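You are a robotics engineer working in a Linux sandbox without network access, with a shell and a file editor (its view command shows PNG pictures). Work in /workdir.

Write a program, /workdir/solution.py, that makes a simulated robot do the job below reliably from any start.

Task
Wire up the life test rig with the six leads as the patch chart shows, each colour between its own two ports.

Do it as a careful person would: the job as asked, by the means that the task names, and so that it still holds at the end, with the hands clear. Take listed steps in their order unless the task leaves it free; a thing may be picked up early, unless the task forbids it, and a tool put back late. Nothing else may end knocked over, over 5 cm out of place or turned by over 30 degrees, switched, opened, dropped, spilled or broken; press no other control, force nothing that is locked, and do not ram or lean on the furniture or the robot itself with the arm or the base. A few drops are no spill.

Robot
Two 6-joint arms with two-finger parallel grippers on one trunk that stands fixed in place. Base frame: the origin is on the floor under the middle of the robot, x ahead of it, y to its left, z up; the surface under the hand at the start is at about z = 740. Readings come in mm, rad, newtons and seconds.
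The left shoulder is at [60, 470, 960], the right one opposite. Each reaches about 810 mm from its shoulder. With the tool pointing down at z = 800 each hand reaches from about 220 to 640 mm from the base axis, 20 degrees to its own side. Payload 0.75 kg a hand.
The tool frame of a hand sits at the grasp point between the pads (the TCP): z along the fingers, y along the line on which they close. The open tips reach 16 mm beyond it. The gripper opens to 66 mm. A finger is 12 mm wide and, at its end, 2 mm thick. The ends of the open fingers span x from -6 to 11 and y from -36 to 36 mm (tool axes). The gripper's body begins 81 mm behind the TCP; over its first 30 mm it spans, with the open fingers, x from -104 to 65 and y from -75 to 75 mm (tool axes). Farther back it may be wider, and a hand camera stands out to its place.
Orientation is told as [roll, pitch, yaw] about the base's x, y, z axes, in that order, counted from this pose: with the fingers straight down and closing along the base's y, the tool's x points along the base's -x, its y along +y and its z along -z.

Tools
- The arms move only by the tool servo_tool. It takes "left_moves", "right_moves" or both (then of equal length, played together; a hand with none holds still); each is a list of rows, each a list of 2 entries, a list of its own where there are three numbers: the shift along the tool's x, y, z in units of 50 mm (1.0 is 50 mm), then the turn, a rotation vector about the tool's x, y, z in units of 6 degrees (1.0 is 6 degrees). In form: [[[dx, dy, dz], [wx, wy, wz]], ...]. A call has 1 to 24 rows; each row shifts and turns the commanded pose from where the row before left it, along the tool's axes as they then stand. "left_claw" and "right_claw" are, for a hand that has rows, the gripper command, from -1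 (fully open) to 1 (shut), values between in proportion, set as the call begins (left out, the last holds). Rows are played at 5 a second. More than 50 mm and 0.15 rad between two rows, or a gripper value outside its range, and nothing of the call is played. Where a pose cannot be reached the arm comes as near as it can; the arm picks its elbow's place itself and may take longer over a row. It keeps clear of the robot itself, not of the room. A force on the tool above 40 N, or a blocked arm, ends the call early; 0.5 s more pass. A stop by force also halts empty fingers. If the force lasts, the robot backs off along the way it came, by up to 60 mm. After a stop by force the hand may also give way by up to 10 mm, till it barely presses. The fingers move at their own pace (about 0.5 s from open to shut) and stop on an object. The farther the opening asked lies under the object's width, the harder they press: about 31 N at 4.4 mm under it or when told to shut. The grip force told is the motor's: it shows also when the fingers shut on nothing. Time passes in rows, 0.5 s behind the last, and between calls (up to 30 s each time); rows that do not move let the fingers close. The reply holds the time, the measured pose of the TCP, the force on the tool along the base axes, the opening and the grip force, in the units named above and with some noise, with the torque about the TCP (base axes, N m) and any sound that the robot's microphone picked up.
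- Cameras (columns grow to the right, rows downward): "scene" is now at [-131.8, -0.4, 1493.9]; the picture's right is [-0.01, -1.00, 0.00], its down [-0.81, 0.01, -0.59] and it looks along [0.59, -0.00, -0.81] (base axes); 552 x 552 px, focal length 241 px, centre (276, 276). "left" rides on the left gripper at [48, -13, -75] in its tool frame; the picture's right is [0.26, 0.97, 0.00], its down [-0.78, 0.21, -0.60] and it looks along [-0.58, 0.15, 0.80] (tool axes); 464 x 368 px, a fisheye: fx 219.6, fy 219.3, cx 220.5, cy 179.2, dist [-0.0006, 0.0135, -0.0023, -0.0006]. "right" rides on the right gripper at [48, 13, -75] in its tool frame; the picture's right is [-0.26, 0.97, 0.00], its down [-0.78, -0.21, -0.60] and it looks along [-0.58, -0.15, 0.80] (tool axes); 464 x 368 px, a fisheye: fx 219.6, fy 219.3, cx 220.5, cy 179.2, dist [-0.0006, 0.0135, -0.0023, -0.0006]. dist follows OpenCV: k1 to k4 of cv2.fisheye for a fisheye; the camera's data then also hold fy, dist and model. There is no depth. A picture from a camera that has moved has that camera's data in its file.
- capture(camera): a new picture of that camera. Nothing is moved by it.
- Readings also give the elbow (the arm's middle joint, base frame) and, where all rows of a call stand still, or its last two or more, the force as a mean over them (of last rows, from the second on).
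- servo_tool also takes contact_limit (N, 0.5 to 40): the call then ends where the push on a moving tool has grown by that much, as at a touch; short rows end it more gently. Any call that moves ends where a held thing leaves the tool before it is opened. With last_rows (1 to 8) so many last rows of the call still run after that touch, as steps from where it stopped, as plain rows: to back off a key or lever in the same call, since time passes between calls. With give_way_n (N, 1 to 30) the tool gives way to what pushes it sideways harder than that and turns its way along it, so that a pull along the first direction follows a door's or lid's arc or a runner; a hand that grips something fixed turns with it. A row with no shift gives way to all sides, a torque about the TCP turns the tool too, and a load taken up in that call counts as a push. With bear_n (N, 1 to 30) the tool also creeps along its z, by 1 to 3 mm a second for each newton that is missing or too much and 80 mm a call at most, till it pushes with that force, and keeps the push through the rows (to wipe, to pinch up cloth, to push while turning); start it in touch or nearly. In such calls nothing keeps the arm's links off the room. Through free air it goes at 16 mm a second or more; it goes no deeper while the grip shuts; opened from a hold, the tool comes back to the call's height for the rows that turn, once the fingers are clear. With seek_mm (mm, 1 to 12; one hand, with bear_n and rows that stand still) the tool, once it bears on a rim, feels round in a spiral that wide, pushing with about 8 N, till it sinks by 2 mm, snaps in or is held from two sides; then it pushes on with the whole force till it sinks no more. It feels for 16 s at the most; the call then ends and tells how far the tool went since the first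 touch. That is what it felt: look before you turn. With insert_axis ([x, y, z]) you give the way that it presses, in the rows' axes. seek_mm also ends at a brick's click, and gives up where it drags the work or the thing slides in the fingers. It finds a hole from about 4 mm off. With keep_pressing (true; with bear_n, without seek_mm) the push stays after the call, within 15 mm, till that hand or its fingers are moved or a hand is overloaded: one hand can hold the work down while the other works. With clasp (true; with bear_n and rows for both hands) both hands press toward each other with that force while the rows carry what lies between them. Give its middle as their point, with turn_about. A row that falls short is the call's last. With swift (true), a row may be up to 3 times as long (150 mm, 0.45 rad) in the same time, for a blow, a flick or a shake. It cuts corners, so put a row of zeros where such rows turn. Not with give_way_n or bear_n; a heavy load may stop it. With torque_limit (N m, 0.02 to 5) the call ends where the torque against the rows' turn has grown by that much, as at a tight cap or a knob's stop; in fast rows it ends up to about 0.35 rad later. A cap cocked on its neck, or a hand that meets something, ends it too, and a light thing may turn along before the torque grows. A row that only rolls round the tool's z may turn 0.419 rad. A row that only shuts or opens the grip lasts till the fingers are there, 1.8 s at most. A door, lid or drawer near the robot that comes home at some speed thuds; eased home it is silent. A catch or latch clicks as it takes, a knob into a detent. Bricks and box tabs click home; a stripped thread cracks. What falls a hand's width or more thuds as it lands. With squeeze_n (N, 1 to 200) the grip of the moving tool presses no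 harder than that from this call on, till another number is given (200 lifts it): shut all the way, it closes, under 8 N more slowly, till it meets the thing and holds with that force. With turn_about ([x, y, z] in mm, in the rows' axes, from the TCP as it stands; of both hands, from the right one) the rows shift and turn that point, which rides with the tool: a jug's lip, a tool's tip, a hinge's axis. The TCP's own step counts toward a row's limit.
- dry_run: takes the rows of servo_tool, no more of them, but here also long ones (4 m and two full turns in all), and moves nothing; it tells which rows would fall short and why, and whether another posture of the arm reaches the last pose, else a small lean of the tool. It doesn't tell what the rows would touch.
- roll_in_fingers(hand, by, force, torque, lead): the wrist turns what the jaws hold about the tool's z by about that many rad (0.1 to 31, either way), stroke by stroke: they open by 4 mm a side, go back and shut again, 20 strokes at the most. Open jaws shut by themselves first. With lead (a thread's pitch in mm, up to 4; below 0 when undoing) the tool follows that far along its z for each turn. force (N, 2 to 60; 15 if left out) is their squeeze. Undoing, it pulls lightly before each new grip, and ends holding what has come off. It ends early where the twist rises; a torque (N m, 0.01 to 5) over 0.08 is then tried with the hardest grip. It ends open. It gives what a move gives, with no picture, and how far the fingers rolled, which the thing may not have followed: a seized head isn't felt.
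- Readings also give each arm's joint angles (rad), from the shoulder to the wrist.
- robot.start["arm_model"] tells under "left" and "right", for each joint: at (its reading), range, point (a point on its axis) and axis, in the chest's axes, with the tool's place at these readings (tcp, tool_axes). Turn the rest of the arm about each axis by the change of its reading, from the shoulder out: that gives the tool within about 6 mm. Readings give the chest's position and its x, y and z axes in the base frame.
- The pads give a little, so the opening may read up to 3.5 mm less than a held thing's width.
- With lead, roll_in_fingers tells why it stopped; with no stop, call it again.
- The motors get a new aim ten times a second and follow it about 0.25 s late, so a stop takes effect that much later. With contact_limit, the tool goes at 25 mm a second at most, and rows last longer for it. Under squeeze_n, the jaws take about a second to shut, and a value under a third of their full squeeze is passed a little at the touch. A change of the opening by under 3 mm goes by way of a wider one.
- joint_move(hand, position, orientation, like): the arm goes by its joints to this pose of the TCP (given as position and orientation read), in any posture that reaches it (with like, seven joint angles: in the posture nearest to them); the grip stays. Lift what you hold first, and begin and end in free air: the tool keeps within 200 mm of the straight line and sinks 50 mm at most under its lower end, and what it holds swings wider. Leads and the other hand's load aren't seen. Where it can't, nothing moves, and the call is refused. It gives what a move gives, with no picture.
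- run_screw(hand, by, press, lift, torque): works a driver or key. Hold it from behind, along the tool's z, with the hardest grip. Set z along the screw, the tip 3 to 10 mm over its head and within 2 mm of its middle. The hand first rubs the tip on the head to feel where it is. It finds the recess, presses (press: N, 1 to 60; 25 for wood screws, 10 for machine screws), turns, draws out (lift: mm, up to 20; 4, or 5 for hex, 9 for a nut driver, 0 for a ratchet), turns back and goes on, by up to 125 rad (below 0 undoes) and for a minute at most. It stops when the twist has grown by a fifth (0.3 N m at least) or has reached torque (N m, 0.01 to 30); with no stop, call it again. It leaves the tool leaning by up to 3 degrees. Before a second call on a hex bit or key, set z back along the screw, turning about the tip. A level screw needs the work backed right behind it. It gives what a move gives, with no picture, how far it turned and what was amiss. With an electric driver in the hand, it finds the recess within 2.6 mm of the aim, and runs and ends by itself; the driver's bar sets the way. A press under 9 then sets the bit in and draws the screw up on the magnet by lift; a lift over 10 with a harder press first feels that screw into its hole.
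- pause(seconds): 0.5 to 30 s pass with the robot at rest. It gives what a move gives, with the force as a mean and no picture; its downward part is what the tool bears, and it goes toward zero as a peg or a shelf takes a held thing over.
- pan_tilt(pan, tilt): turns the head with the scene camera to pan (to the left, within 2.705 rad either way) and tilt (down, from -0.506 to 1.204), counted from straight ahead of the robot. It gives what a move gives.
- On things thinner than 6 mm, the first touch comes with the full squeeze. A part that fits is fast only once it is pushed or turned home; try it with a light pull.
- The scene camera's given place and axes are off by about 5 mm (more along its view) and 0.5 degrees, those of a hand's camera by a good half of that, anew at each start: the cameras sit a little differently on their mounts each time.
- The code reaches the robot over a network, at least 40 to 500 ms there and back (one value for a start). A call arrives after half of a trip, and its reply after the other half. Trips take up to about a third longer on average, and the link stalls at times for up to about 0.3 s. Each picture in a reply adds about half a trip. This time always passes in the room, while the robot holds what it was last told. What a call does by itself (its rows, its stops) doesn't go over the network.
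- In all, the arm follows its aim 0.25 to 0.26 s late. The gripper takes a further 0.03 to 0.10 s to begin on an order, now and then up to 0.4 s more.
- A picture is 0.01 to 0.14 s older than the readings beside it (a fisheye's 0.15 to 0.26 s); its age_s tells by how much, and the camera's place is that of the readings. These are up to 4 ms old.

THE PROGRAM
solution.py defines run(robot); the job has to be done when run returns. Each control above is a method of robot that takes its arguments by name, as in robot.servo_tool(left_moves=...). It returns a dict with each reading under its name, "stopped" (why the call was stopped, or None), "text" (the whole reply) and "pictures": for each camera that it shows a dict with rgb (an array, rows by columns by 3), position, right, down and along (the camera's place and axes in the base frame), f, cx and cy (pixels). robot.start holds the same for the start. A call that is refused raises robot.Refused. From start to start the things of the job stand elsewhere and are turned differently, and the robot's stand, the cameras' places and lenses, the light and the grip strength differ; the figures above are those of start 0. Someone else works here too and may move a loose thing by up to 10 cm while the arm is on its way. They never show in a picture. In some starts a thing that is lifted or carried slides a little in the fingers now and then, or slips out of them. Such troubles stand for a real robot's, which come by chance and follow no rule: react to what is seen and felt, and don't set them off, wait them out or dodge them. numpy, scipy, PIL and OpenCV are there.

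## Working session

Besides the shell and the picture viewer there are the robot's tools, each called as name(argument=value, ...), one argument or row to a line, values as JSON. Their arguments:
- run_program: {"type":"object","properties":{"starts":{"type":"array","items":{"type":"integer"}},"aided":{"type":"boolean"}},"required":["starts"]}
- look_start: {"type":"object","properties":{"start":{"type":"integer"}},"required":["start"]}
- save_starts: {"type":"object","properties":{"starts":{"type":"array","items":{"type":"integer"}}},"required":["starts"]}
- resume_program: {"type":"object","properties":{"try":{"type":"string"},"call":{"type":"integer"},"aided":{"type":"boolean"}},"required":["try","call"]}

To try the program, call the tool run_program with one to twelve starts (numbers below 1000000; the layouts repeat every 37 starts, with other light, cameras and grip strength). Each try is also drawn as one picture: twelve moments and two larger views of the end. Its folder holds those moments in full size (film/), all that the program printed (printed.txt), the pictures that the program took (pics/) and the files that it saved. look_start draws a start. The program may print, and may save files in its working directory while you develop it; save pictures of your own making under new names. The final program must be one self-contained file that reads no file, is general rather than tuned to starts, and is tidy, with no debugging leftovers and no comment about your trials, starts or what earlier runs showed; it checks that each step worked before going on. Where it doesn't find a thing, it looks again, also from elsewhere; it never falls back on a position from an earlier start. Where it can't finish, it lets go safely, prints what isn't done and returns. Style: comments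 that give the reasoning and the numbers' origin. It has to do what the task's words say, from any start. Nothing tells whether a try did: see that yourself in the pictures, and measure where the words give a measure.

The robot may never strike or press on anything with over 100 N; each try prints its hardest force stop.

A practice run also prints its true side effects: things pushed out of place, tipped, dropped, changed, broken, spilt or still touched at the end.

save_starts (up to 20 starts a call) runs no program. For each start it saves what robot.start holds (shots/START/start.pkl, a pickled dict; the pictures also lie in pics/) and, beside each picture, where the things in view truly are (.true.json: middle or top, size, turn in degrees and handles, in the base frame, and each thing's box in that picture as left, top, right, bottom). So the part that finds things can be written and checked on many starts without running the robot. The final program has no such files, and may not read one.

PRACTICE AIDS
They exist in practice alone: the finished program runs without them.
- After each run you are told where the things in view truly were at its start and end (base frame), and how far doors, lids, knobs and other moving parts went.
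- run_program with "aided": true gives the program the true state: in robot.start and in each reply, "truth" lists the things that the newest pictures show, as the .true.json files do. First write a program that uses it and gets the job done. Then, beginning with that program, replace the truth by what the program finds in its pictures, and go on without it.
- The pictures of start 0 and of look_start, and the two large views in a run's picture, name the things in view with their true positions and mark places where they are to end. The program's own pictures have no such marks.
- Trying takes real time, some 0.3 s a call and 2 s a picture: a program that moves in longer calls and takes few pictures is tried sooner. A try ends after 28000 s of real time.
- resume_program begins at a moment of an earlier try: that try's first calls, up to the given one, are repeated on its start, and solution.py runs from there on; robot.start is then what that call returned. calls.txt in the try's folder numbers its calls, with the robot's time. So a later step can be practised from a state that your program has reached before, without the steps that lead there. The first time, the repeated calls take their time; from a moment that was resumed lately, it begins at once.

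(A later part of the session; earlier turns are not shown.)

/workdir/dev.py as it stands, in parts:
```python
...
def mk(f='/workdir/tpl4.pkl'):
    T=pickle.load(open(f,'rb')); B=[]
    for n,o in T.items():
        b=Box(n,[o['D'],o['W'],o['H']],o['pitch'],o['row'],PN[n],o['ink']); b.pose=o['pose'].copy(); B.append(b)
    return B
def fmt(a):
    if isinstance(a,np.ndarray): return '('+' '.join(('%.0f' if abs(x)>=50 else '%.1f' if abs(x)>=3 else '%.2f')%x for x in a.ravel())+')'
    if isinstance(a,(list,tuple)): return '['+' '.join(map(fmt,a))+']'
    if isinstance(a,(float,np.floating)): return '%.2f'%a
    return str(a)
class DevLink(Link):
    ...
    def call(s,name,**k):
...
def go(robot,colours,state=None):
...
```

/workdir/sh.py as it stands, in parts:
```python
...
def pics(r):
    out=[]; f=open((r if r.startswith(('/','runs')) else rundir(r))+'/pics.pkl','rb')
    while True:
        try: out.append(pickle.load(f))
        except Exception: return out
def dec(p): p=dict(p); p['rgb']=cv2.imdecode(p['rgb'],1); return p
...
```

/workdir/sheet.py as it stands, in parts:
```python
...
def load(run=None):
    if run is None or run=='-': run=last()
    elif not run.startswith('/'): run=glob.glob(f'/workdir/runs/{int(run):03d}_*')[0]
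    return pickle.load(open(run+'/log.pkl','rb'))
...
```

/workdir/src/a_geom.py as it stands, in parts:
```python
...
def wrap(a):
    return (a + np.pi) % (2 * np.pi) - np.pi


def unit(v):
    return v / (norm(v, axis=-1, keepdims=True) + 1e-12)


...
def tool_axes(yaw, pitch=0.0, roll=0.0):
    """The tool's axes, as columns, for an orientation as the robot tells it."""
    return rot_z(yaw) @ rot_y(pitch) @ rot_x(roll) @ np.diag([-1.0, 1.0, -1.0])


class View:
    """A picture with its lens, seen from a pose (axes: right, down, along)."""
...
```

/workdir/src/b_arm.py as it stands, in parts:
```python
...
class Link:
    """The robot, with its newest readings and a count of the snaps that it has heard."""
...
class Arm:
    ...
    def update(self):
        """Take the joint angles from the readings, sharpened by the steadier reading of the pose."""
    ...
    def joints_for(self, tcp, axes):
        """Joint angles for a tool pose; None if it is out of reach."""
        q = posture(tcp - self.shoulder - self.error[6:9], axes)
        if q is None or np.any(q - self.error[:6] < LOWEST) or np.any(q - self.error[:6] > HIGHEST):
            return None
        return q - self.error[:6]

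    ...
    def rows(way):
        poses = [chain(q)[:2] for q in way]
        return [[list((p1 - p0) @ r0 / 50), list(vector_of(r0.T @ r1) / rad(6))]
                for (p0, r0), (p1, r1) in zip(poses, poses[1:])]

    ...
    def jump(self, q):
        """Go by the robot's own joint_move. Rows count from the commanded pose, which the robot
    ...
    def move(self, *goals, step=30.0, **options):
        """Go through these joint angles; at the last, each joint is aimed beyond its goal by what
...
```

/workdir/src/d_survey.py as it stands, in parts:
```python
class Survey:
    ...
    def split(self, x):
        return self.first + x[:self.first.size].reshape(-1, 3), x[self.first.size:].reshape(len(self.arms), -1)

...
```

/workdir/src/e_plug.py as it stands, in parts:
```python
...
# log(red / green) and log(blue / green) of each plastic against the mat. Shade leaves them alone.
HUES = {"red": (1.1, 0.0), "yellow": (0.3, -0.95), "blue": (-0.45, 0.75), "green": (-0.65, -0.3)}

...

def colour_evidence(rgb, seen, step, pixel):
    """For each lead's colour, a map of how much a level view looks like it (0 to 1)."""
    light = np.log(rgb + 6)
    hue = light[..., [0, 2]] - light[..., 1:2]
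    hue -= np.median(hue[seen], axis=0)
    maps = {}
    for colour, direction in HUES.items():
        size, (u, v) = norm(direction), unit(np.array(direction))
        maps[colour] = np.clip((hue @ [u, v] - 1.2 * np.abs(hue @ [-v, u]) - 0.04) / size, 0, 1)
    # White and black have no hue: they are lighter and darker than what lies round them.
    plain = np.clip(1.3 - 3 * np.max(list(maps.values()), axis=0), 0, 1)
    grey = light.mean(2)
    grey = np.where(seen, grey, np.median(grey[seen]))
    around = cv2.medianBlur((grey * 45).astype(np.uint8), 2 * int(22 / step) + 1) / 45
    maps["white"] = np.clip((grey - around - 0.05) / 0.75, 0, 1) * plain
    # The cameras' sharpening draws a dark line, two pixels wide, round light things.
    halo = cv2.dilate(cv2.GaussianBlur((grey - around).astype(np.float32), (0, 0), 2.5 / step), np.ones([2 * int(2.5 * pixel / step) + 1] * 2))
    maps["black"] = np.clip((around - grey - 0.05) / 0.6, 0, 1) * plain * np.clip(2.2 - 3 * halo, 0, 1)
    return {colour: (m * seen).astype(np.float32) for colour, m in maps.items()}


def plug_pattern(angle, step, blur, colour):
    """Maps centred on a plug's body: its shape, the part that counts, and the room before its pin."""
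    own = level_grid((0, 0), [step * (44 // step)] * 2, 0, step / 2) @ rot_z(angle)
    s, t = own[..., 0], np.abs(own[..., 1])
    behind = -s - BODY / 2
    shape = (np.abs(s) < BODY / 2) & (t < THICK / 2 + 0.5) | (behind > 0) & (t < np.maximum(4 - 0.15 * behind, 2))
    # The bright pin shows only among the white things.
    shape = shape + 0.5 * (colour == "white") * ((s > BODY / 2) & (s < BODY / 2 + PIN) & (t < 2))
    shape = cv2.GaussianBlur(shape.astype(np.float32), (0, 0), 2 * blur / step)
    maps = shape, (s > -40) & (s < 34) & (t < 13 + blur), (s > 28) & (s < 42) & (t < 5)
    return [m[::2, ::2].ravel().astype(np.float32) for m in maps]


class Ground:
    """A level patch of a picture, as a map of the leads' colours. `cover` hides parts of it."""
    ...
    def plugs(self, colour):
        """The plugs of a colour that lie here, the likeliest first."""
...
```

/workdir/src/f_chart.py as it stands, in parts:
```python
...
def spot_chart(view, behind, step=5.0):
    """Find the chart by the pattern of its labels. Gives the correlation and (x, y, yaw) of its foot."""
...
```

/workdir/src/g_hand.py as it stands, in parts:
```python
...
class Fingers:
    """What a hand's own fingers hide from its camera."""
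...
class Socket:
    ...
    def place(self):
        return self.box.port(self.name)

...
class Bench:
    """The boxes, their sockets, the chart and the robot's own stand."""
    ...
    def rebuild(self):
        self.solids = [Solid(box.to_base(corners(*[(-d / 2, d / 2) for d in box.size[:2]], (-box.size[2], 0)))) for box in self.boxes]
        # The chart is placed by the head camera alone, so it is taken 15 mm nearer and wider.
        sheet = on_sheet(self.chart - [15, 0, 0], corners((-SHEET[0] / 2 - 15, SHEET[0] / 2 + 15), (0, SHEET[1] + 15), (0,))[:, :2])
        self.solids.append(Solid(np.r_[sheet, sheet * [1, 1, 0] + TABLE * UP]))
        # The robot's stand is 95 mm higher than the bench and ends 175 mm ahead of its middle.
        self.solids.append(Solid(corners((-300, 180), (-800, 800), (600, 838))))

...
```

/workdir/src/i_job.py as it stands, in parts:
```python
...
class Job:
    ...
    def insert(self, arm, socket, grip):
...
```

```bash
cd /workdir; python3 - <<'E'
s=open('src/e_plug.py').read()
a=s.index('def colour_evidence('); b=s.index('def plug_pattern(')
s=s[:a]+'''def colour_evidence(rgb, seen, step, pixel):
    """For each lead's colour, a map of how much a level view looks like it (0 to 1)."""
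    light = np.log(cv2.GaussianBlur(rgb, (0, 0), 0.6) + 6)
    hue = light[..., [0, 2]] - light[..., 1:2]
    hue -= np.median(hue[seen], axis=0)
    maps = {}
    for colour, direction in HUES.items():
        size, (u, v) = norm(direction), unit(np.array(direction))
        maps[colour] = np.clip((hue @ [u, v] - 1.2 * np.abs(hue @ [-v, u]) - min(0.04, 0.12 * size)) / (0.85 * size), 0, 1)
    # White and black share the hue of grey, and are lighter and no lighter than the mat round them.
    plain = maps.pop("grey") * np.clip(1.3 - 3 * np.max(list(maps.values()), axis=0), 0, 1)
    grey = light.mean(2)
    grey = np.where(seen, grey, np.median(grey[seen]))
    grey = (grey - cv2.medianBlur((grey * 45).astype(np.uint8), 2 * int(22 / step) + 1) / 45).astype(np.float32)
    maps["white"] = np.clip((grey - 0.05) / 0.7, 0, 1) * np.minimum(2 * plain, 1)
    # The cameras' sharpening draws a dark line, two pixels wide, round light things.
    halo = cv2.dilate(cv2.GaussianBlur(grey, (0, 0), 2.5 / step), np.ones([2 * int(2.5 * pixel / step) + 1] * 2))
    maps["black"] = plain * np.clip(0.6 - 3 * grey, 0, 1) * np.clip(2.2 - 3 * halo, 0, 1)
    return {colour: (m * seen).astype(np.float32) for colour, m in maps.items()}


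'''+s[b:]
s=s.replace('"green": (-0.65, -0.3)}','"green": (-0.65, -0.3), "grey": (0.13, 0.08)}')
open('src/e_plug.py','w').write(s)
E
cat > t_plug.py <<'E'
from dev import *
B=mk(); PO=pickle.load(open('boxes.pkl','rb'))
for s in list(range(1,13)):
    p=pickle.load(open(f'runs/017_start{s}/log.pkl','rb'))[1][0]; V=View(p); t=time.time()
    for b,q in zip(B,PO[s]): b.pose=q
    be=Bench(B); be.chart=spot_chart(V,(B[1].pose+B[2].pose)/2)[1]; be.rebuild()
    G=Ground(V,(450,30),(260,600),be.solids); line=''
    for c in ['white','black','green','yellow']:
        f=G.plugs(c); T=[t for t in p['truth'] if t['name']==c+' plug']; line+=' '+c[:3]+':'
        for q in f[:3]:
            if T:
                t=min(T,key=lambda t:norm(q.place-t['centre'])); d=norm(q.place-t['centre']); a=np.degrees(wrap(q.angle-rad(t['yaw']-90)))
            else: d=99
            line+=' %.0f'%(100*q.score)+('(%d)'%(a) if d<22 else '[%d,%d]'%(*q.place[:2],))
    print(s,line)
from sh import *
for r,i,c in (('20_4',13,(270,-130)),('20_6',21,(400,-40)),('20_9',34,(325,-108)),('20_4',12,(460,90)),('20_4',15,(530,18))):
    p=dec(pics(r)[i]); V=View(p,*p['view'])
    for b,q in zip(B,p['boxes']): b.pose=q
    be.chart=p['chart']; be.rebuild()
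    class A: sign=1 if p['cam']=='right' else -1; pose=lambda:p['pose']; reading=lambda n:p['state'][p['cam']+'_opening']
    print(r,fmt([(x.place,x.angle,x.score) for x in Ground(V,c,(75,75),be.solids+[Fingers(A)]).plugs('black')]))
E
python3 t_plug.py
```

```text
1  whi: 92[260,-258] 91[277,-223] 71[610,-64] bla: 92(179) 85(-177) 63[366,337] gre: 95(0) 94(0) 62[507,-406] yel: 80(3) 80(15) 45[528,-468]
2  whi: 96[431,-258] 94[455,-229] 73[606,-356] bla: 89(-1) 89(-177) 52[451,201] gre: 93(-2) 90(-2) 51[562,-409] yel: 88(6) 85(6)
3  whi: 87(4) 84[533,-258] 71[606,-147] bla: 89(-177) 89(-174) 61[228,-172] gre: 90(-5) 85(-6) 52[548,-329] yel: 74(-2) 68(25)
4  whi: 93[331,-334] 82[333,-295] 75[274,606] bla: 85(-3) 78(176) 54[472,106] gre: 91(-2) 91(0) yel: 85(9) 84(-162) 49[253,-472]
5  whi: 89[329,-272] 88[318,-237] 71[659,631] bla: 89(178) 86(174) 52[228,202] gre: 92(-3) 91(-5) 49[528,-389] yel: 78(11) 77(11) 55[698,-478]
6  whi: 91[450,-185] 91[458,-222] 72[659,-149] bla: 87(-179) 85(3) 71[524,270] gre: 95(-1) 93(0) yel: 79(14) 76(13)
7  whi: 93[358,-339] 90[352,-376] 77[558,-52] bla: 88(2) 85(-176) 60[223,117] gre: 92(-3) 92(0) 52[525,-492] yel: 81(17) 77(16) 49[391,-531]
8  whi: 93[267,-165] 93[281,-201] 73[593,35] bla: 92(-177) 87(-175) 63[470,195] gre: 93(-1) 91(0) yel: 84(5) 81(4) 48[552,522]
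9  whi: 93[480,-236] 92[490,-274] 72[637,61] bla: 89(-178) 85(-173) 75[375,365] gre: 88(-6) 85(-7) yel: 81(8) 78(9) 49[518,-434]
10  whi: 92[245,-281] 86[264,-247] 57[619,-95] bla: 84(-179) 84(179) 49[479,133] gre: 95(0) 91(-6) yel: 75(7) 74(9) 51[630,-425]
11  whi: 95[337,-285] 95[350,-249] 73[611,-108] bla: 86(2) 85(2) 61[400,259] gre: 90(-3) 89(-2) yel: 91(1) 88(0) 50[389,621]
12  whi: 92[427,-194] 91[437,-157] 83[256,-208] bla: 86(-4) 85(172) 58[226,-263] gre: 88(-7) 85(-7) 56[550,-214] yel: 82(3) 78(2)
20_4 [[(275 -141 746) -2.47 0.92] [(251 -111 746) -2.50 0.88]]
20_6 [[(435 -46.1 746) 1.73 0.95] [(355 -34.3 746) 2.44 0.89]]
20_9 [[(328 -125 746) 2.42 0.89] [(346 -102 746) 2.58 0.79]]
20_4 []
20_4 []
```

```bash
cd /workdir; python3 - <<'E'
s=open('src/e_plug.py').read()
s=s.replace('''    # The bright pin shows only among the white things.
    shape = shape + 0.5 * (colour == "white") * (''','''    # The steel pin has the hue of the white and black plugs.
    shape = shape + {"white": 0.5, "black": 0.3}.get(colour, 0) * (''')
open('src/e_plug.py','w').write(s)
E
cat > solution.py <<'E'
import sys; sys.path.insert(0,'/workdir')
from dev import *
def run(robot): go(robot,['black','white','blue','yellow','red','green'])
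E
cat > rep.py <<'E'
import sys,glob,re
for d in sorted(glob.glob(f'/workdir/runs/{int(sys.argv[1]):03d}_*'),key=lambda s:int(s.split('start')[-1])):
    out=d.split('start')[-1]+':'
    for l in open(d+'/log.txt'):
        if l.startswith('=='): w=l.split(); out+=f' |{w[1][:3]} {w[4][0]}{w[5][:3]}'
        elif l.startswith('plan'): out+=' '+('L' if ' left (' in l else 'R')+('' if l.strip().endswith('None') else 'stage')
        elif l.startswith('TROUBLE'): out+=' !!'+l[8:48].strip()+'!!'
        elif l.startswith(('CRASH','END','NOTE')) or re.match(r'\w*Error',l): out+=' '+l.strip()[:70]
        elif 'pressed' in l: w=l.split(); out+=' ok' if w[-2]=='True' else f' x{float(w[-1]):.0f}@{w[2]}'
        elif 'STOP' in l: out+=' STOP'+l.split()[0]
    print(out)
E
```

```text
(no output)
```

run_program(
  starts=[4,6,9,12],
  aided=true,
)

```text
start 4: the program ran to its end; ended at 447 s after 331 calls; force stops 1, the hardest at 40 N; side effects: lt black lead a is still touched; picture: runs/022_start4/film.png
truly, at the start (base frame, mm): red lead middle [377.0, 360.0, 743.0]; red plug middle [249.0, 349.0, 746.0], turned -76.0 degrees; red plug middle [258.0, 312.0, 746.0], turned -76.0 degrees; green lead middle [407.0, -409.0, 743.0]; green plug middle [283.0, -380.0, 746.0], turned -95.0 degrees; green plug middle [280.0, -418.0, 746.0], turned -95.0 degrees; black lead middle [370.0, -126.0, 743.0]; black plug middle [248.0, -111.0, 746.0], turned -53.0 degrees; black plug middle [271.0, -141.0, 746.0], turned -53.0 degrees; yellow lead middle [358.0, 492.0, 743.0]; yellow plug middle [230.0, 488.0, 746.0], turned -80.0 degrees; yellow plug middle [237.0, 450.0, 746.0], turned -80.0 degrees; blue lead middle [549.0, 244.0, 743.0]; blue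 plug middle [425.0, 276.0, 746.0], turned -96.0 degrees; blue plug middle [421.0, 239.0, 746.0], turned -96.0 degrees; white lead middle [451.0, -323.0, 743.0]
truly, at the end (base frame, mm): red lead middle [377.0, 360.0, 743.0]; red plug middle [249.0, 349.0, 746.0], turned -76.0 degrees; red plug middle [258.0, 312.0, 746.0], turned -76.0 degrees; green lead middle [407.0, -409.0, 743.0]; green plug middle [283.0, -380.0, 746.0], turned -95.0 degrees; green plug middle [280.0, -418.0, 746.0], turned -95.0 degrees; black lead middle [548.0, -22.0, 830.0]; black plug middle [513.0, 68.0, 813.0], turned -66.0 degrees; black plug middle [493.0, -17.0, 813.0], turned -90.0 degrees; yellow lead middle [358.0, 492.0, 743.0]; yellow plug middle [230.0, 488.0, 746.0], turned -80.0 degrees; yellow plug middle [237.0, 450.0, 746.0], turned -80.0 degrees; blue lead middle [549.0, 244.0, 743.0]; white plug middle [326.0, -297.0, 746.0], turned -93.0 degrees; white plug middle [324.0, -335.0, 746.0], turned -93.0 degrees; battery box middle [515.0, 114.0, 770.0], turned -77.0 degrees
filled 1

start 6: the program ran to its end; ended at 1015 s after 708 calls; force stops 0; side effects: lt white lead b is still touched; lt white lead b does not stay where it was left; picture: runs/022_start6/film.png
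truly, at the start (base frame, mm): red lead middle [445.0, 419.0, 743.0]; red plug middle [334.0, 482.0, 746.0], turned -111.0 degrees; red plug middle [320.0, 447.0, 746.0], turned -111.0 degrees; green lead middle [423.0, -289.0, 743.0]; green plug middle [320.0, -213.0, 746.0], turned -118.0 degrees; green plug middle [302.0, -247.0, 746.0], turned -118.0 degrees; black lead middle [480.0, -75.0, 743.0]; black plug middle [354.0, -56.0, 746.0], turned -61.0 degrees; black plug middle [373.0, -89.0, 746.0], turned -61.0 degrees; yellow lead middle [571.0, 519.0, 743.0]; yellow plug middle [452.0, 568.0, 746.0], turned -104.0 degrees; yellow plug middle [443.0, 531.0, 746.0], turned -104.0 degrees; blue lead middle [499.0, 339.0, 743.0]; blue plug middle [375.0, 369.0, 746.0], turned -95.0 degrees; blue plug middle [372.0, 331.0, 746.0], turned -95.0 degrees; white lead middle [573.0, -190.0, 743.0]
truly, at the end (base frame, mm): red lead middle [445.0, 419.0, 743.0]; red plug middle [334.0, 482.0, 746.0], turned -111.0 degrees; red plug middle [320.0, 447.0, 746.0], turned -111.0 degrees; green lead middle [423.0, -289.0, 743.0]; green plug middle [320.0, -213.0, 746.0], turned -118.0 degrees; green plug middle [302.0, -247.0, 746.0], turned -118.0 degrees; black lead middle [430.0, 53.0, 766.0]; black plug middle [585.0, 81.0, 806.0], turned 169.0 degrees; black plug middle [301.0, 183.0, 746.0], turned -139.0 degrees; yellow lead middle [571.0, 519.0, 743.0]; yellow plug middle [452.0, 568.0, 746.0], turned -104.0 degrees; yellow plug middle [443.0, 531.0, 746.0], turned -104.0 degrees; blue lead middle [499.0, 339.0, 743.0]; blue plug middle [375.0, 369.0, 746.0], turned -95.0 degrees; blue plug middle [372.0, 331.0, 746.0], turned -95.0 degrees; white lead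 middle [523.0, 109.0, 847.0]
filled 1

start 9: the program ran to its end; ended at 1727 s after 1008 calls; force stops 1, the hardest at 40 N; side effects: none; picture: runs/022_start9/film.png
truly, at the start (base frame, mm): red lead middle [378.0, 381.0, 743.0]; red plug middle [265.0, 417.0, 746.0], turned -117.0 degrees; red plug middle [248.0, 383.0, 746.0], turned -117.0 degrees; green lead middle [568.0, -310.0, 743.0]; green plug middle [440.0, -318.0, 746.0], turned -77.0 degrees; green plug middle [448.0, -356.0, 746.0], turned -77.0 degrees; black lead middle [437.0, -166.0, 743.0]; black plug middle [335.0, -92.0, 746.0], turned -123.0 degrees; black plug middle [314.0, -124.0, 746.0], turned -123.0 degrees; yellow lead middle [405.0, 520.0, 743.0]; yellow plug middle [277.0, 534.0, 746.0], turned -88.0 degrees; yellow plug middle [278.0, 496.0, 746.0], turned -88.0 degrees; blue lead middle [457.0, 338.0, 743.0]; blue plug middle [330.0, 352.0, 746.0], turned -88.0 degrees; blue plug middle [331.0, 314.0, 746.0], turned -88.0 degrees; white lead middle [589.0, -242.0, 743.0]
truly, at the end (base frame, mm): red lead middle [437.0, 167.0, 792.0]; red plug middle [375.0, 154.0, 798.0], turned -89.0 degrees; red plug middle [416.0, 155.0, 792.0], turned -171.0 degrees; green lead middle [568.0, -310.0, 743.0]; green plug middle [440.0, -318.0, 746.0], turned -77.0 degrees; green plug middle [448.0, -356.0, 746.0], turned -77.0 degrees; black lead middle [477.0, 67.0, 803.0]; black plug middle [546.0, 145.0, 806.0], turned 15.0 degrees; yellow lead middle [482.0, 51.0, 835.0]; yellow plug middle [374.0, 111.0, 799.0], turned -93.0 degrees; yellow plug middle [506.0, -38.0, 813.0], turned 70.0 degrees; blue lead middle [422.0, -57.0, 842.0]; blue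 plug middle [374.0, 68.0, 799.0], turned -92.0 degrees; blue plug middle [505.0, -80.0, 813.0], turned 52.0 degrees; white lead middle [380.0, -102.0, 753.0]; white plug middle [397.0, 22.0, 792.0], turned -167.0 degrees
filled 6

start 12: the program ran to its end; ended at 2203 s after 1694 calls; force stops 0; side effects: none; picture: runs/022_start12/film.png
truly, at the start (base frame, mm): red lead middle [480.0, 429.0, 743.0]; red plug middle [364.0, 483.0, 746.0], turned -106.0 degrees; red plug middle [353.0, 447.0, 746.0], turned -106.0 degrees; green lead middle [470.0, -242.0, 743.0]; green plug middle [342.0, -247.0, 746.0], turned -81.0 degrees; green plug middle [349.0, -285.0, 746.0], turned -78.0 degrees; black lead middle [571.0, -100.0, 743.0]; black plug middle [460.0, -49.0, 746.0], turned -63.0 degrees; black plug middle [477.0, -83.0, 746.0], turned -63.0 degrees; yellow lead middle [617.0, 478.0, 743.0]; yellow plug middle [491.0, 504.0, 746.0], turned -93.0 degrees; yellow plug middle [489.0, 466.0, 746.0], turned -93.0 degrees; blue lead middle [475.0, 280.0, 743.0]; blue plug middle [356.0, 282.0, 746.0], turned -100.0 degrees; blue plug middle [349.0, 245.0, 746.0], turned -100.0 degrees; white lead middle [544.0, -201.0, 744.0]
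truly, at the end (base frame, mm): red lead middle [552.0, 212.0, 813.0]; green lead middle [448.0, 52.0, 817.0]; green plug middle [377.0, -94.0, 746.0], turned 174.0 degrees; black lead middle [521.0, -117.0, 743.0]; black plug middle [446.0, -22.0, 746.0], turned -84.0 degrees; black plug middle [433.0, -107.0, 746.0], turned -48.0 degrees; yellow lead middle [574.0, 51.0, 830.0]; yellow plug middle [461.0, 110.0, 798.0], turned -87.0 degrees; blue lead middle [524.0, 158.0, 793.0]; blue plug middle [467.0, 70.0, 793.0], turned -67.0 degrees; blue plug middle [469.0, 46.0, 796.0], turned 43.0 degrees; white lead middle [546.0, 82.0, 828.0]; white plug middle [464.0, 24.0, 799.0], turned -80.0 degrees; bright switch middle [372.0, 695.0, 744.0], turned -96.0 degrees
filled 6
```

```bash
cd /workdir; python3 rep.py 22
```

```text
4: |bla cCOM Rstage STOP#57 R x1@19 x2@22 x0@25 x2@28 ok |bla bNEG Rstage Rstage R !!the plug lies otherwise than it seemed!! |bla bNEG R x1@47 x2@50 x1@55 x2@60 ok !!the robot refused servo_tool: row 1 step!! CRASH Traceback (most recent call last): END 1 cpu 53.40
6: |bla cCOM Rstage Rstage R !!the plug lies otherwise than it seemed!! |bla cCOM R !!the plug lies otherwise than it seemed!! |bla cCOM R x-0@28 x0@32 x-1@37 x2@40 x-0@45 !!the plug does not go in!! |bla bNEG Lstage !!the plug lies out of reach!! |bla bNEG Lstage Lstage Lstage Lstage !!the plug does not lie as it should!! |bla bNEG Lstage Lstage Lstage Lstage !!the plug does not lie as it should!! |whi sC Rstage Rstage Rstage R x1@81 x1@85 ok |whi c1 Rstage R x1@101 x2@106 x1@111 x8@115 !!the robot refused servo_tool: row 1 step!! CRASH Traceback (most recent call last): END 1 cpu 89.62
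9: |bla cCOM R x1@17 x2@22 ok |bla bNEG Lstage Lstage L x10@37 x4@40 x9@43 x4@48 x10@51 !!the plug does not go in!! |bla bNEG !!no plug to be had!! |bla bNEG !!no plug to be had!! |whi sC Rstage STOP#336 R x-0@76 x-0@80 x1@84 x1@89 x-2@92 !!the plug does not go in!! |whi sC R x0@102 x2@106 x1@110 x2@113 x-0@116 !!the plug does not go in!! |whi sC !!no plug to be had!! |whi c1 !!no plug to be had!! |whi c1 !!no plug to be had!! |whi c1 !!no plug to be had!! |blu sB L ok |blu c3 Lstage Lstage L ok |yel sA L ok |yel c2 L ok |red sFEE Lstage L ok |red bPOS !!no plug to be had!! |red bPOS !!no plug to be had!! |red bPOS !!no plug to be had!! |gre sEAR !!no plug to be had!! |gre sEAR !!no plug to be had!! |gre sEAR !!no plug to be had!! |gre bEAR !!no plug to be had!! |gre bEAR !!no plug to be had!! |gre bEAR !!no plug to be had!! END 6 cpu 415.62
12: |bla cCOM Rstage Rstage Rstage Rstage !!the plug does not lie as it should!! |bla cCOM Rstage Rstage Rstage Rstage !!the plug does not lie as it should!! |bla cCOM Rstage Rstage Rstage Rstage !!the plug does not lie as it should!! |bla bNEG Rstage Rstage Rstage Rstage !!the plug does not lie as it should!! |bla bNEG Rstage Rstage Rstage Rstage !!the plug does not lie as it should!! |bla bNEG Rstage Rstage Rstage Rstage !!the plug does not lie as it should!! |whi sC R x0@70 x2@75 ok |whi c1 Rstage R x2@88 x2@92 x0@97 x2@100 ok |blu sB L x0@112 x1@115 x-0@118 x2@121 x2@124 !!the plug does not go in!! |blu sB Lstage L x-13@134 x-12@138 x-13@141 x-11@144 x-14@147 !!the plug does not go in!! |blu sB !!no plug to be had!! |blu c3 !!no plug to be had!! |blu c3 !!no plug to be had!! |blu c3 !!no plug to be had!! |yel sA L x2@164 x1@167 ok |yel c2 Lstage L x1@180 x2@185 x3@190 x1@195 ok |red sFEE L x1@209 x1@214 ok |red bPOS L ok |gre sEAR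 Rstage L x0@238 x1@242 x9@246 x2@249 x8@253 !!the plug does not go in!! |gre sEAR Rstage Rstage Rstage Rstage !!the plug does not lie as it should!! |gre sEAR Rstage Rstage Rstage Rstage !!the plug does not lie as it should!! |gre bEAR L !!the plug lies otherwise than it seemed!! |gre bEAR L !!the plug lies otherwise than it seemed!! |gre bEAR L !!the plug lies otherwise than it seemed!! END 6 cpu 171.00
```

```bash
cd /workdir; for d in runs/020* runs/022*; do echo $d $(stat -c %y $d/solution.py $d/pics/$(ls $d/pics | head -1) $d/log.txt $d/film.png | cut -c12-19) $(ls $d/pics/*.png | wc -l) $(ls $d/state*.pkl | head -1 | xargs stat -c %y | cut -c12-19); done; nproc; grep -v "^    #" runs/022_start12/log.txt | grep -A95 "== white lead in sample" | grep -v stroke | cut -c1-170 | head -75
```

```text
runs/020_start4 21:02:58 00:00:00 21:16:53 00:00:00 84 21:08:26
runs/020_start6 21:03:00 00:00:00 21:11:09 00:00:00 30 21:05:24
runs/020_start9 21:03:00 00:00:00 21:15:40 00:00:00 53 21:09:18
runs/022_start12 21:32:31 00:00:00 22:56:03 00:00:00 286 22:21:19
runs/022_start4 21:32:30 00:00:00 21:48:13 00:00:00 67 21:39:28
runs/022_start6 21:32:33 00:00:00 22:05:52 00:00:00 119 21:44:45
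runs/022_start9 21:32:33 00:00:00 22:30:57 00:00:00 221 22:29:07
2
== white lead in sample C
scene white [[(425 -191 746) 2.93 0.92] [(434 -155 746) 2.89 0.90] [(253 -203 746) -0.32 0.84] [(636 -218 746) -0.85 0.64] [(543 -180 746) -0.01 0.57] [(595 -191 746) -0.
inspect right (425 -191 746) [[(419 -190 746) 2.91 0.90] [(429 -153 746) 2.84 0.89]]
plan white lead in sample C right (419 -190 746) 2.91 0 0.65 None
hover [[(2.71 0.59 0.00) 0.02 0.87]]
touch (0.27 0.80 -1.57)
grip (24.7 0.00 31.1) (23.3 -0.40 30.1) (0.80 -0.00 0.60) 0.85
insert white lead in sample C right (1.12 0.92 1.17 -1.15 0.86 1.73)
sight 8 goal (-0.06 0.23 -0.13) tip (23.6 -0.60 30.3) 0.69 tip-goal (0.41 2.01 16.2)
sight 8 goal (-0.00 0.22 0.22) tip (22.8 -0.60 29.7) 0.80 tip-goal (-0.30 0.75 3.5)
entry (-1.22 -1.59 -0.01)
push 3 (-1.07 -1.56 -0.07)
push 6 (-1.03 -1.38 -0.19)
sight 8 goal (0.15 0.30 0.12) tip (22.4 -0.91 32.2) 0.71 tip-goal (-0.78 1.96 12.1)
sight 9 goal (0.04 0.35 0.37) tip (22.1 -0.91 32.0) 0.77 tip-goal (-2.17 -0.26 1.47)
sight 8 goal (-0.06 0.05 -0.03) tip (22.5 -1.31 32.3) 0.77 tip-goal (0.54 -0.33 2.68)
sight 9 goal (-0.10 0.41 0.19) tip (22.5 -1.11 32.3) 0.78 tip-goal (0.58 0.29 2.74)
entry (-1.35 -0.68 -1.29)
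push 3 (-1.21 -0.50 -1.55)
push 6 (-1.08 -0.32 -1.72)
sight 8 goal (0.01 0.46 0.27) tip (24.0 -0.28 27.8) 0.69 tip-goal (-4.6 2.51 17.8)
sight 8 goal (-0.03 0.39 0.05) tip (23.7 -0.28 27.5) 0.75 tip-goal (-0.55 -0.11 0.70)
sight 8 goal (-0.36 0.49 0.16) tip (23.8 -0.08 27.6) 0.78 tip-goal (0.67 0.25 0.70)
entry (0.28 -0.25 -0.29)
push 3 (1.45 -0.06 -2.15)
push 6 (1.68 0.17 -6.5)
push 9 (1.48 0.09 -12.0)
== white lead in counter 1
scene white [[(436 -149 746) -2.69 0.90] [(253 -203 746) -0.34 0.84] [(539 -100 746) 0.50 0.72] [(691 -100 746) 2.94 0.69] [(255 -283 746) -0.72 0.56] [(709 84 746) 1.70 
inspect right (436 -149 746) [[(429 -148 746) -2.75 0.91]]
plan white lead in counter 1 right (429 -148 746) -2.75 0 0.35 [(480 -100 746) 1.57 right]
hover [[(-0.64 0.12 0.00) 0.01 0.86]]
touch (-0.93 -0.12 -0.48)
touch (1.06 -0.61 -0.53)
inspect right (480 -100 746) [[(474 -101 746) 1.75 0.97] [(555 -105 746) 0.89 0.62]]
plan white lead in counter 1 right (474 -101 746) 1.75 0 0.65 None
hover [[(2.94 1.30 0.00) 0.02 0.93]]
touch (-0.00 -1.08 -1.30)
grip (24.7 -0.00 31.2) (23.7 -0.20 30.4) (0.80 -0.00 0.60) 0.87
insert white lead in counter 1 right (0.87 1.07 0.81 -0.87 0.58 1.09)
sight 12 goal (-0.47 0.13 0.03) tip (23.4 -0.40 30.2) 0.72 tip-goal (0.74 1.73 15.1)
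sight 11 goal (-0.63 0.05 0.15) tip (24.0 -0.60 30.7) 0.78 tip-goal (0.49 0.83 2.93)
entry (-0.93 -0.94 -1.91)
push 3 (-1.02 -1.05 -2.00)
push 6 (-0.92 -0.93 -1.99)
sight 13 goal (-0.32 0.05 0.32) tip (22.5 -0.91 32.4) 0.73 tip-goal (1.78 1.16 13.9)
sight 12 goal (-0.68 0.01 0.17) tip (22.2 -0.91 32.1) 0.76 tip-goal (-1.30 -1.22 -0.80)
sight 12 goal (-0.39 0.17 -0.11) tip (23.2 -0.91 32.9) 0.73 tip-goal (0.69 -0.23 3.3)
entry (-1.64 -0.75 -2.32)
push 3 (-1.64 -0.63 -2.35)
push 6 (-1.60 -0.66 -2.51)
sight 14 goal (-0.51 0.08 0.33) tip (24.1 -0.29 27.9) 0.69 tip-goal (-5.9 0.10 13.7)
```

```bash
cd /workdir; cat > solution.py <<'E'
import sys; sys.path.insert(0,'/workdir')
from dev import *
def run(robot):
    link=Link(robot); A=[Arm(link,'left'),Arm(link,'right')]; f=open('log.txt','w')
    for a in A: a.jump(a.joints_for(np.array([290.,-500*a.sign,1020]),tool_axes(0)))
    Q=[np.array([-.55,.85,1.17,1.15,.86,-1.73]),np.array([.45,1.0,.81,-.87,.58,1.09])]
    def both(aims):
        link.call('servo_tool',**{a.side+'_moves':a.rows([a.aim,x]) for a,x in zip(A,aims)})
        for a,x in zip(A,aims): a.update(); a.aim=x.copy()
    for a,q in zip(A,Q):
        a.move(q-[0,0.3,0,0,0,0]); a.move(q-[0,.05,0.03,0,0,0]); a.move(q-[0,.03,0,0,0,0])
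    both([a.aim for a in A]); both([a.aim for a in A])
    for a in A: print(((a.aim-a.q)*1000).round(1),file=f)
    both([np.r_[a.q[0],a.aim[1]-.012,a.q[2]-.004,a.q[3:]] for a in A])
    for j,steps in ((4,[1.5]*10+[-1.5]*14),(3,[2]*10+[-2]*14),(1,[6,6]+[2]*10)):
        q0=[a.q.copy() for a in A]; a0=[a.aim.copy() for a in A]; R=[[],[]]
        for s in steps:
            both([a.aim+np.eye(6)[j]*s/1000 for a in A])
            for k in (0,1): R[k].append((A[k].q-q0[k])*1000)
        for k in (0,1):
            R[k]=np.array(R[k]); print(A[k].side,'joint',j,'lead0 %.1f'%((a0[k]-q0[k])[j]*1000),' '.join('%.1f'%x for x in R[k][:,j]),'| others',np.abs(R[k]).max(0).round(1),file=f,flush=True)
        if j!=1: both([np.where(np.arange(6)==j,a.q,a.aim) for a in A])
E
```

```text
(no output)
```

run_program(
  starts=[12,4],
  aided=true,
)

```text
start 12: the program ran to its end; ended at 73 s after 73 calls; force stops 0; side effects: none; picture: runs/023_start12/film.png
truly, at the start (base frame, mm): red lead middle [480.0, 429.0, 743.0]; red plug middle [364.0, 483.0, 746.0], turned -106.0 degrees; red plug middle [353.0, 447.0, 746.0], turned -106.0 degrees; green lead middle [470.0, -242.0, 743.0]; green plug middle [342.0, -247.0, 746.0], turned -81.0 degrees; green plug middle [349.0, -285.0, 746.0], turned -78.0 degrees; black lead middle [571.0, -100.0, 743.0]; black plug middle [460.0, -49.0, 746.0], turned -63.0 degrees; black plug middle [477.0, -83.0, 746.0], turned -63.0 degrees; yellow lead middle [617.0, 478.0, 743.0]; yellow plug middle [491.0, 504.0, 746.0], turned -93.0 degrees; yellow plug middle [489.0, 466.0, 746.0], turned -93.0 degrees; blue lead middle [475.0, 280.0, 743.0]; blue plug middle [356.0, 282.0, 746.0], turned -100.0 degrees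; blue plug middle [349.0, 245.0, 746.0], turned -100.0 degrees; white lead middle [544.0, -201.0, 744.0]
truly, at the end (base frame, mm): red lead middle [480.0, 429.0, 743.0]; red plug middle [364.0, 483.0, 746.0], turned -106.0 degrees; red plug middle [353.0, 447.0, 746.0], turned -106.0 degrees; green lead middle [470.0, -242.0, 743.0]; green plug middle [342.0, -247.0, 746.0], turned -81.0 degrees; green plug middle [349.0, -285.0, 746.0], turned -78.0 degrees; black lead middle [571.0, -100.0, 743.0]; black plug middle [460.0, -49.0, 746.0], turned -63.0 degrees; black plug middle [477.0, -83.0, 746.0], turned -63.0 degrees; yellow lead middle [617.0, 478.0, 743.0]; yellow plug middle [491.0, 504.0, 746.0], turned -93.0 degrees; yellow plug middle [489.0, 466.0, 746.0], turned -93.0 degrees; blue lead middle [475.0, 280.0, 743.0]; blue plug middle [356.0, 282.0, 746.0], turned -100.0 degrees; blue plug middle [349.0, 245.0, 746.0], turned -100.0 degrees; white lead middle [544.0, -201.0, 744.0]

start 4: the program ran to its end; ended at 69 s after 73 calls; force stops 0; side effects: lt chart is still touched; picture: runs/023_start4/film.png
truly, at the start (base frame, mm): red lead middle [377.0, 360.0, 743.0]; red plug middle [249.0, 349.0, 746.0], turned -76.0 degrees; red plug middle [258.0, 312.0, 746.0], turned -76.0 degrees; green lead middle [407.0, -409.0, 743.0]; green plug middle [283.0, -380.0, 746.0], turned -95.0 degrees; green plug middle [280.0, -418.0, 746.0], turned -95.0 degrees; black lead middle [370.0, -126.0, 743.0]; black plug middle [248.0, -111.0, 746.0], turned -53.0 degrees; black plug middle [271.0, -141.0, 746.0], turned -53.0 degrees; yellow lead middle [358.0, 492.0, 743.0]; yellow plug middle [230.0, 488.0, 746.0],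 turned -80.0 degrees; yellow plug middle [237.0, 450.0, 746.0], turned -80.0 degrees; blue lead middle [549.0, 244.0, 743.0]; blue plug middle [425.0, 276.0, 746.0], turned -96.0 degrees; blue plug middle [421.0, 239.0, 746.0], turned -96.0 degrees; white lead middle [451.0, -323.0, 743.0]
truly, at the end (base frame, mm): red lead middle [377.0, 360.0, 743.0]; red plug middle [249.0, 349.0, 746.0], turned -76.0 degrees; red plug middle [258.0, 312.0, 746.0], turned -76.0 degrees; green lead middle [407.0, -409.0, 743.0]; green plug middle [283.0, -380.0, 746.0], turned -95.0 degrees; green plug middle [280.0, -418.0, 746.0], turned -95.0 degrees; black lead middle [370.0, -126.0, 743.0]; black plug middle [248.0, -111.0, 746.0], turned -53.0 degrees; black plug middle [271.0, -141.0, 746.0], turned -53.0 degrees; yellow lead middle [358.0, 492.0, 743.0]; yellow plug middle [230.0, 488.0, 746.0], turned -80.0 degrees; yellow plug middle [237.0, 450.0, 746.0], turned -80.0 degrees; blue lead middle [549.0, 244.0, 743.0]; blue plug middle [425.0, 276.0, 746.0], turned -96.0 degrees; blue plug middle [421.0, 239.0, 746.0], turned -96.0 degrees; white lead middle [451.0, -323.0, 743.0]
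```

```bash
cd /workdir; cat runs/023*/log.txt
```

```text
[-1.6 -9.5 -0.7  7.5  3.3 -6.9]
[ -2.5 -10.   -1.2   4.1   0.1 -10.5]
left joint 4 lead0 0.4 -0.2 -0.2 -0.5 -0.6 0.6 12.6 13.3 13.5 13.8 12.0 14.1 14.0 13.8 14.0 14.0 11.3 9.1 11.3 9.3 -1.9 -1.8 -1.9 -2.2 -3.1 | others [ 1.   1.   5.4  6.4 14.1 11.9]
right joint 4 lead0 -3.2 -0.1 0.3 0.2 1.1 -1.4 0.2 12.2 12.2 10.1 9.7 8.2 10.0 9.5 8.1 9.9 10.0 12.7 8.6 3.4 3.1 2.4 2.6 3.0 -8.4 | others [ 1.   1.   8.9  9.  12.7  8.7]
left joint 3 lead0 3.2 -0.1 -0.1 -0.1 2.0 0.3 0.4 7.4 14.5 14.4 14.9 14.9 16.4 16.4 17.1 11.9 12.0 9.0 8.9 5.2 2.8 -0.9 -1.1 -6.6 -7.0 | others [ 0.7  1.1  2.8 17.1  5.9  5.5]
right joint 3 lead0 -5.6 -0.2 -0.8 6.0 5.8 7.3 6.6 8.9 8.8 21.4 21.8 22.2 22.6 16.3 16.3 12.9 15.0 13.6 -1.0 -0.9 -0.8 -1.1 7.3 1.6 -1.5 | others [ 1.2  1.9  4.9 22.6  7.4 13.5]
left joint 1 lead0 -22.1 -0.7 -0.1 3.0 3.4 4.2 6.7 7.2 8.6 10.3 12.6 13.6 18.1 | others [ 0.3 18.1  1.2 10.6  3.8  7.5]
right joint 1 lead0 -26.0 -0.0 -1.0 -0.5 -0.8 -0.6 -0.0 3.9 4.9 6.9 9.3 16.0 16.9 | others [ 0.6 16.9  8.8 11.5  4.7 14.4]
[ 0.7 -9.7 -1.1  4.  -1.2  1.6]
[ -4.3  15.4  -3.5  13.5  12.  -18.6]
left joint 4 lead0 1.2 0.1 0.1 1.2 0.2 2.1 0.5 9.6 9.7 9.6 12.3 12.3 14.0 11.7 11.8 14.9 9.0 8.9 7.8 8.8 6.8 7.8 7.9 2.1 4.0 | others [ 1.2  1.2  5.5  8.5 14.9  8.3]
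right joint 4 lead0 -0.3 -1.3 -1.0 -1.0 -0.2 0.7 0.5 0.1 14.0 14.7 14.6 14.5 17.2 16.5 15.3 13.9 14.5 4.0 3.9 3.9 3.9 3.9 1.0 -2.7 -3.8 | others [ 3.   7.7  6.7 10.9 17.2 12. ]
left joint 3 lead0 11.1 -0.0 -0.0 -0.0 16.1 17.1 17.0 21.0 22.2 21.5 21.4 21.2 21.2 21.2 24.2 17.8 15.7 15.8 14.7 14.6 1.2 1.0 1.6 1.5 1.5 | others [ 0.8  1.3  3.9 24.2  4.3  8.3]
right joint 3 lead0 6.1 -0.3 -5.2 -5.6 -5.2 4.7 4.9 23.4 23.1 22.8 22.3 21.9 21.9 21.9 21.9 20.9 19.9 19.8 6.7 7.0 6.7 13.9 2.6 1.6 1.7 | others [ 1.9  4.5  3.2 23.4  3.7 15.7]
left joint 1 lead0 -22.1 0.6 0.2 1.8 4.6 5.0 5.1 6.2 6.3 15.6 15.9 17.2 19.4 | others [ 1.1 19.4  3.3  7.6  2.8  5.9]
right joint 1 lead0 -8.7 1.7 3.8 4.3 4.1 5.1 5.3 5.9 5.6 6.9 6.8 9.1 9.1 | others [ 0.9  9.1  4.1 12.1  6.5 18.9]
```

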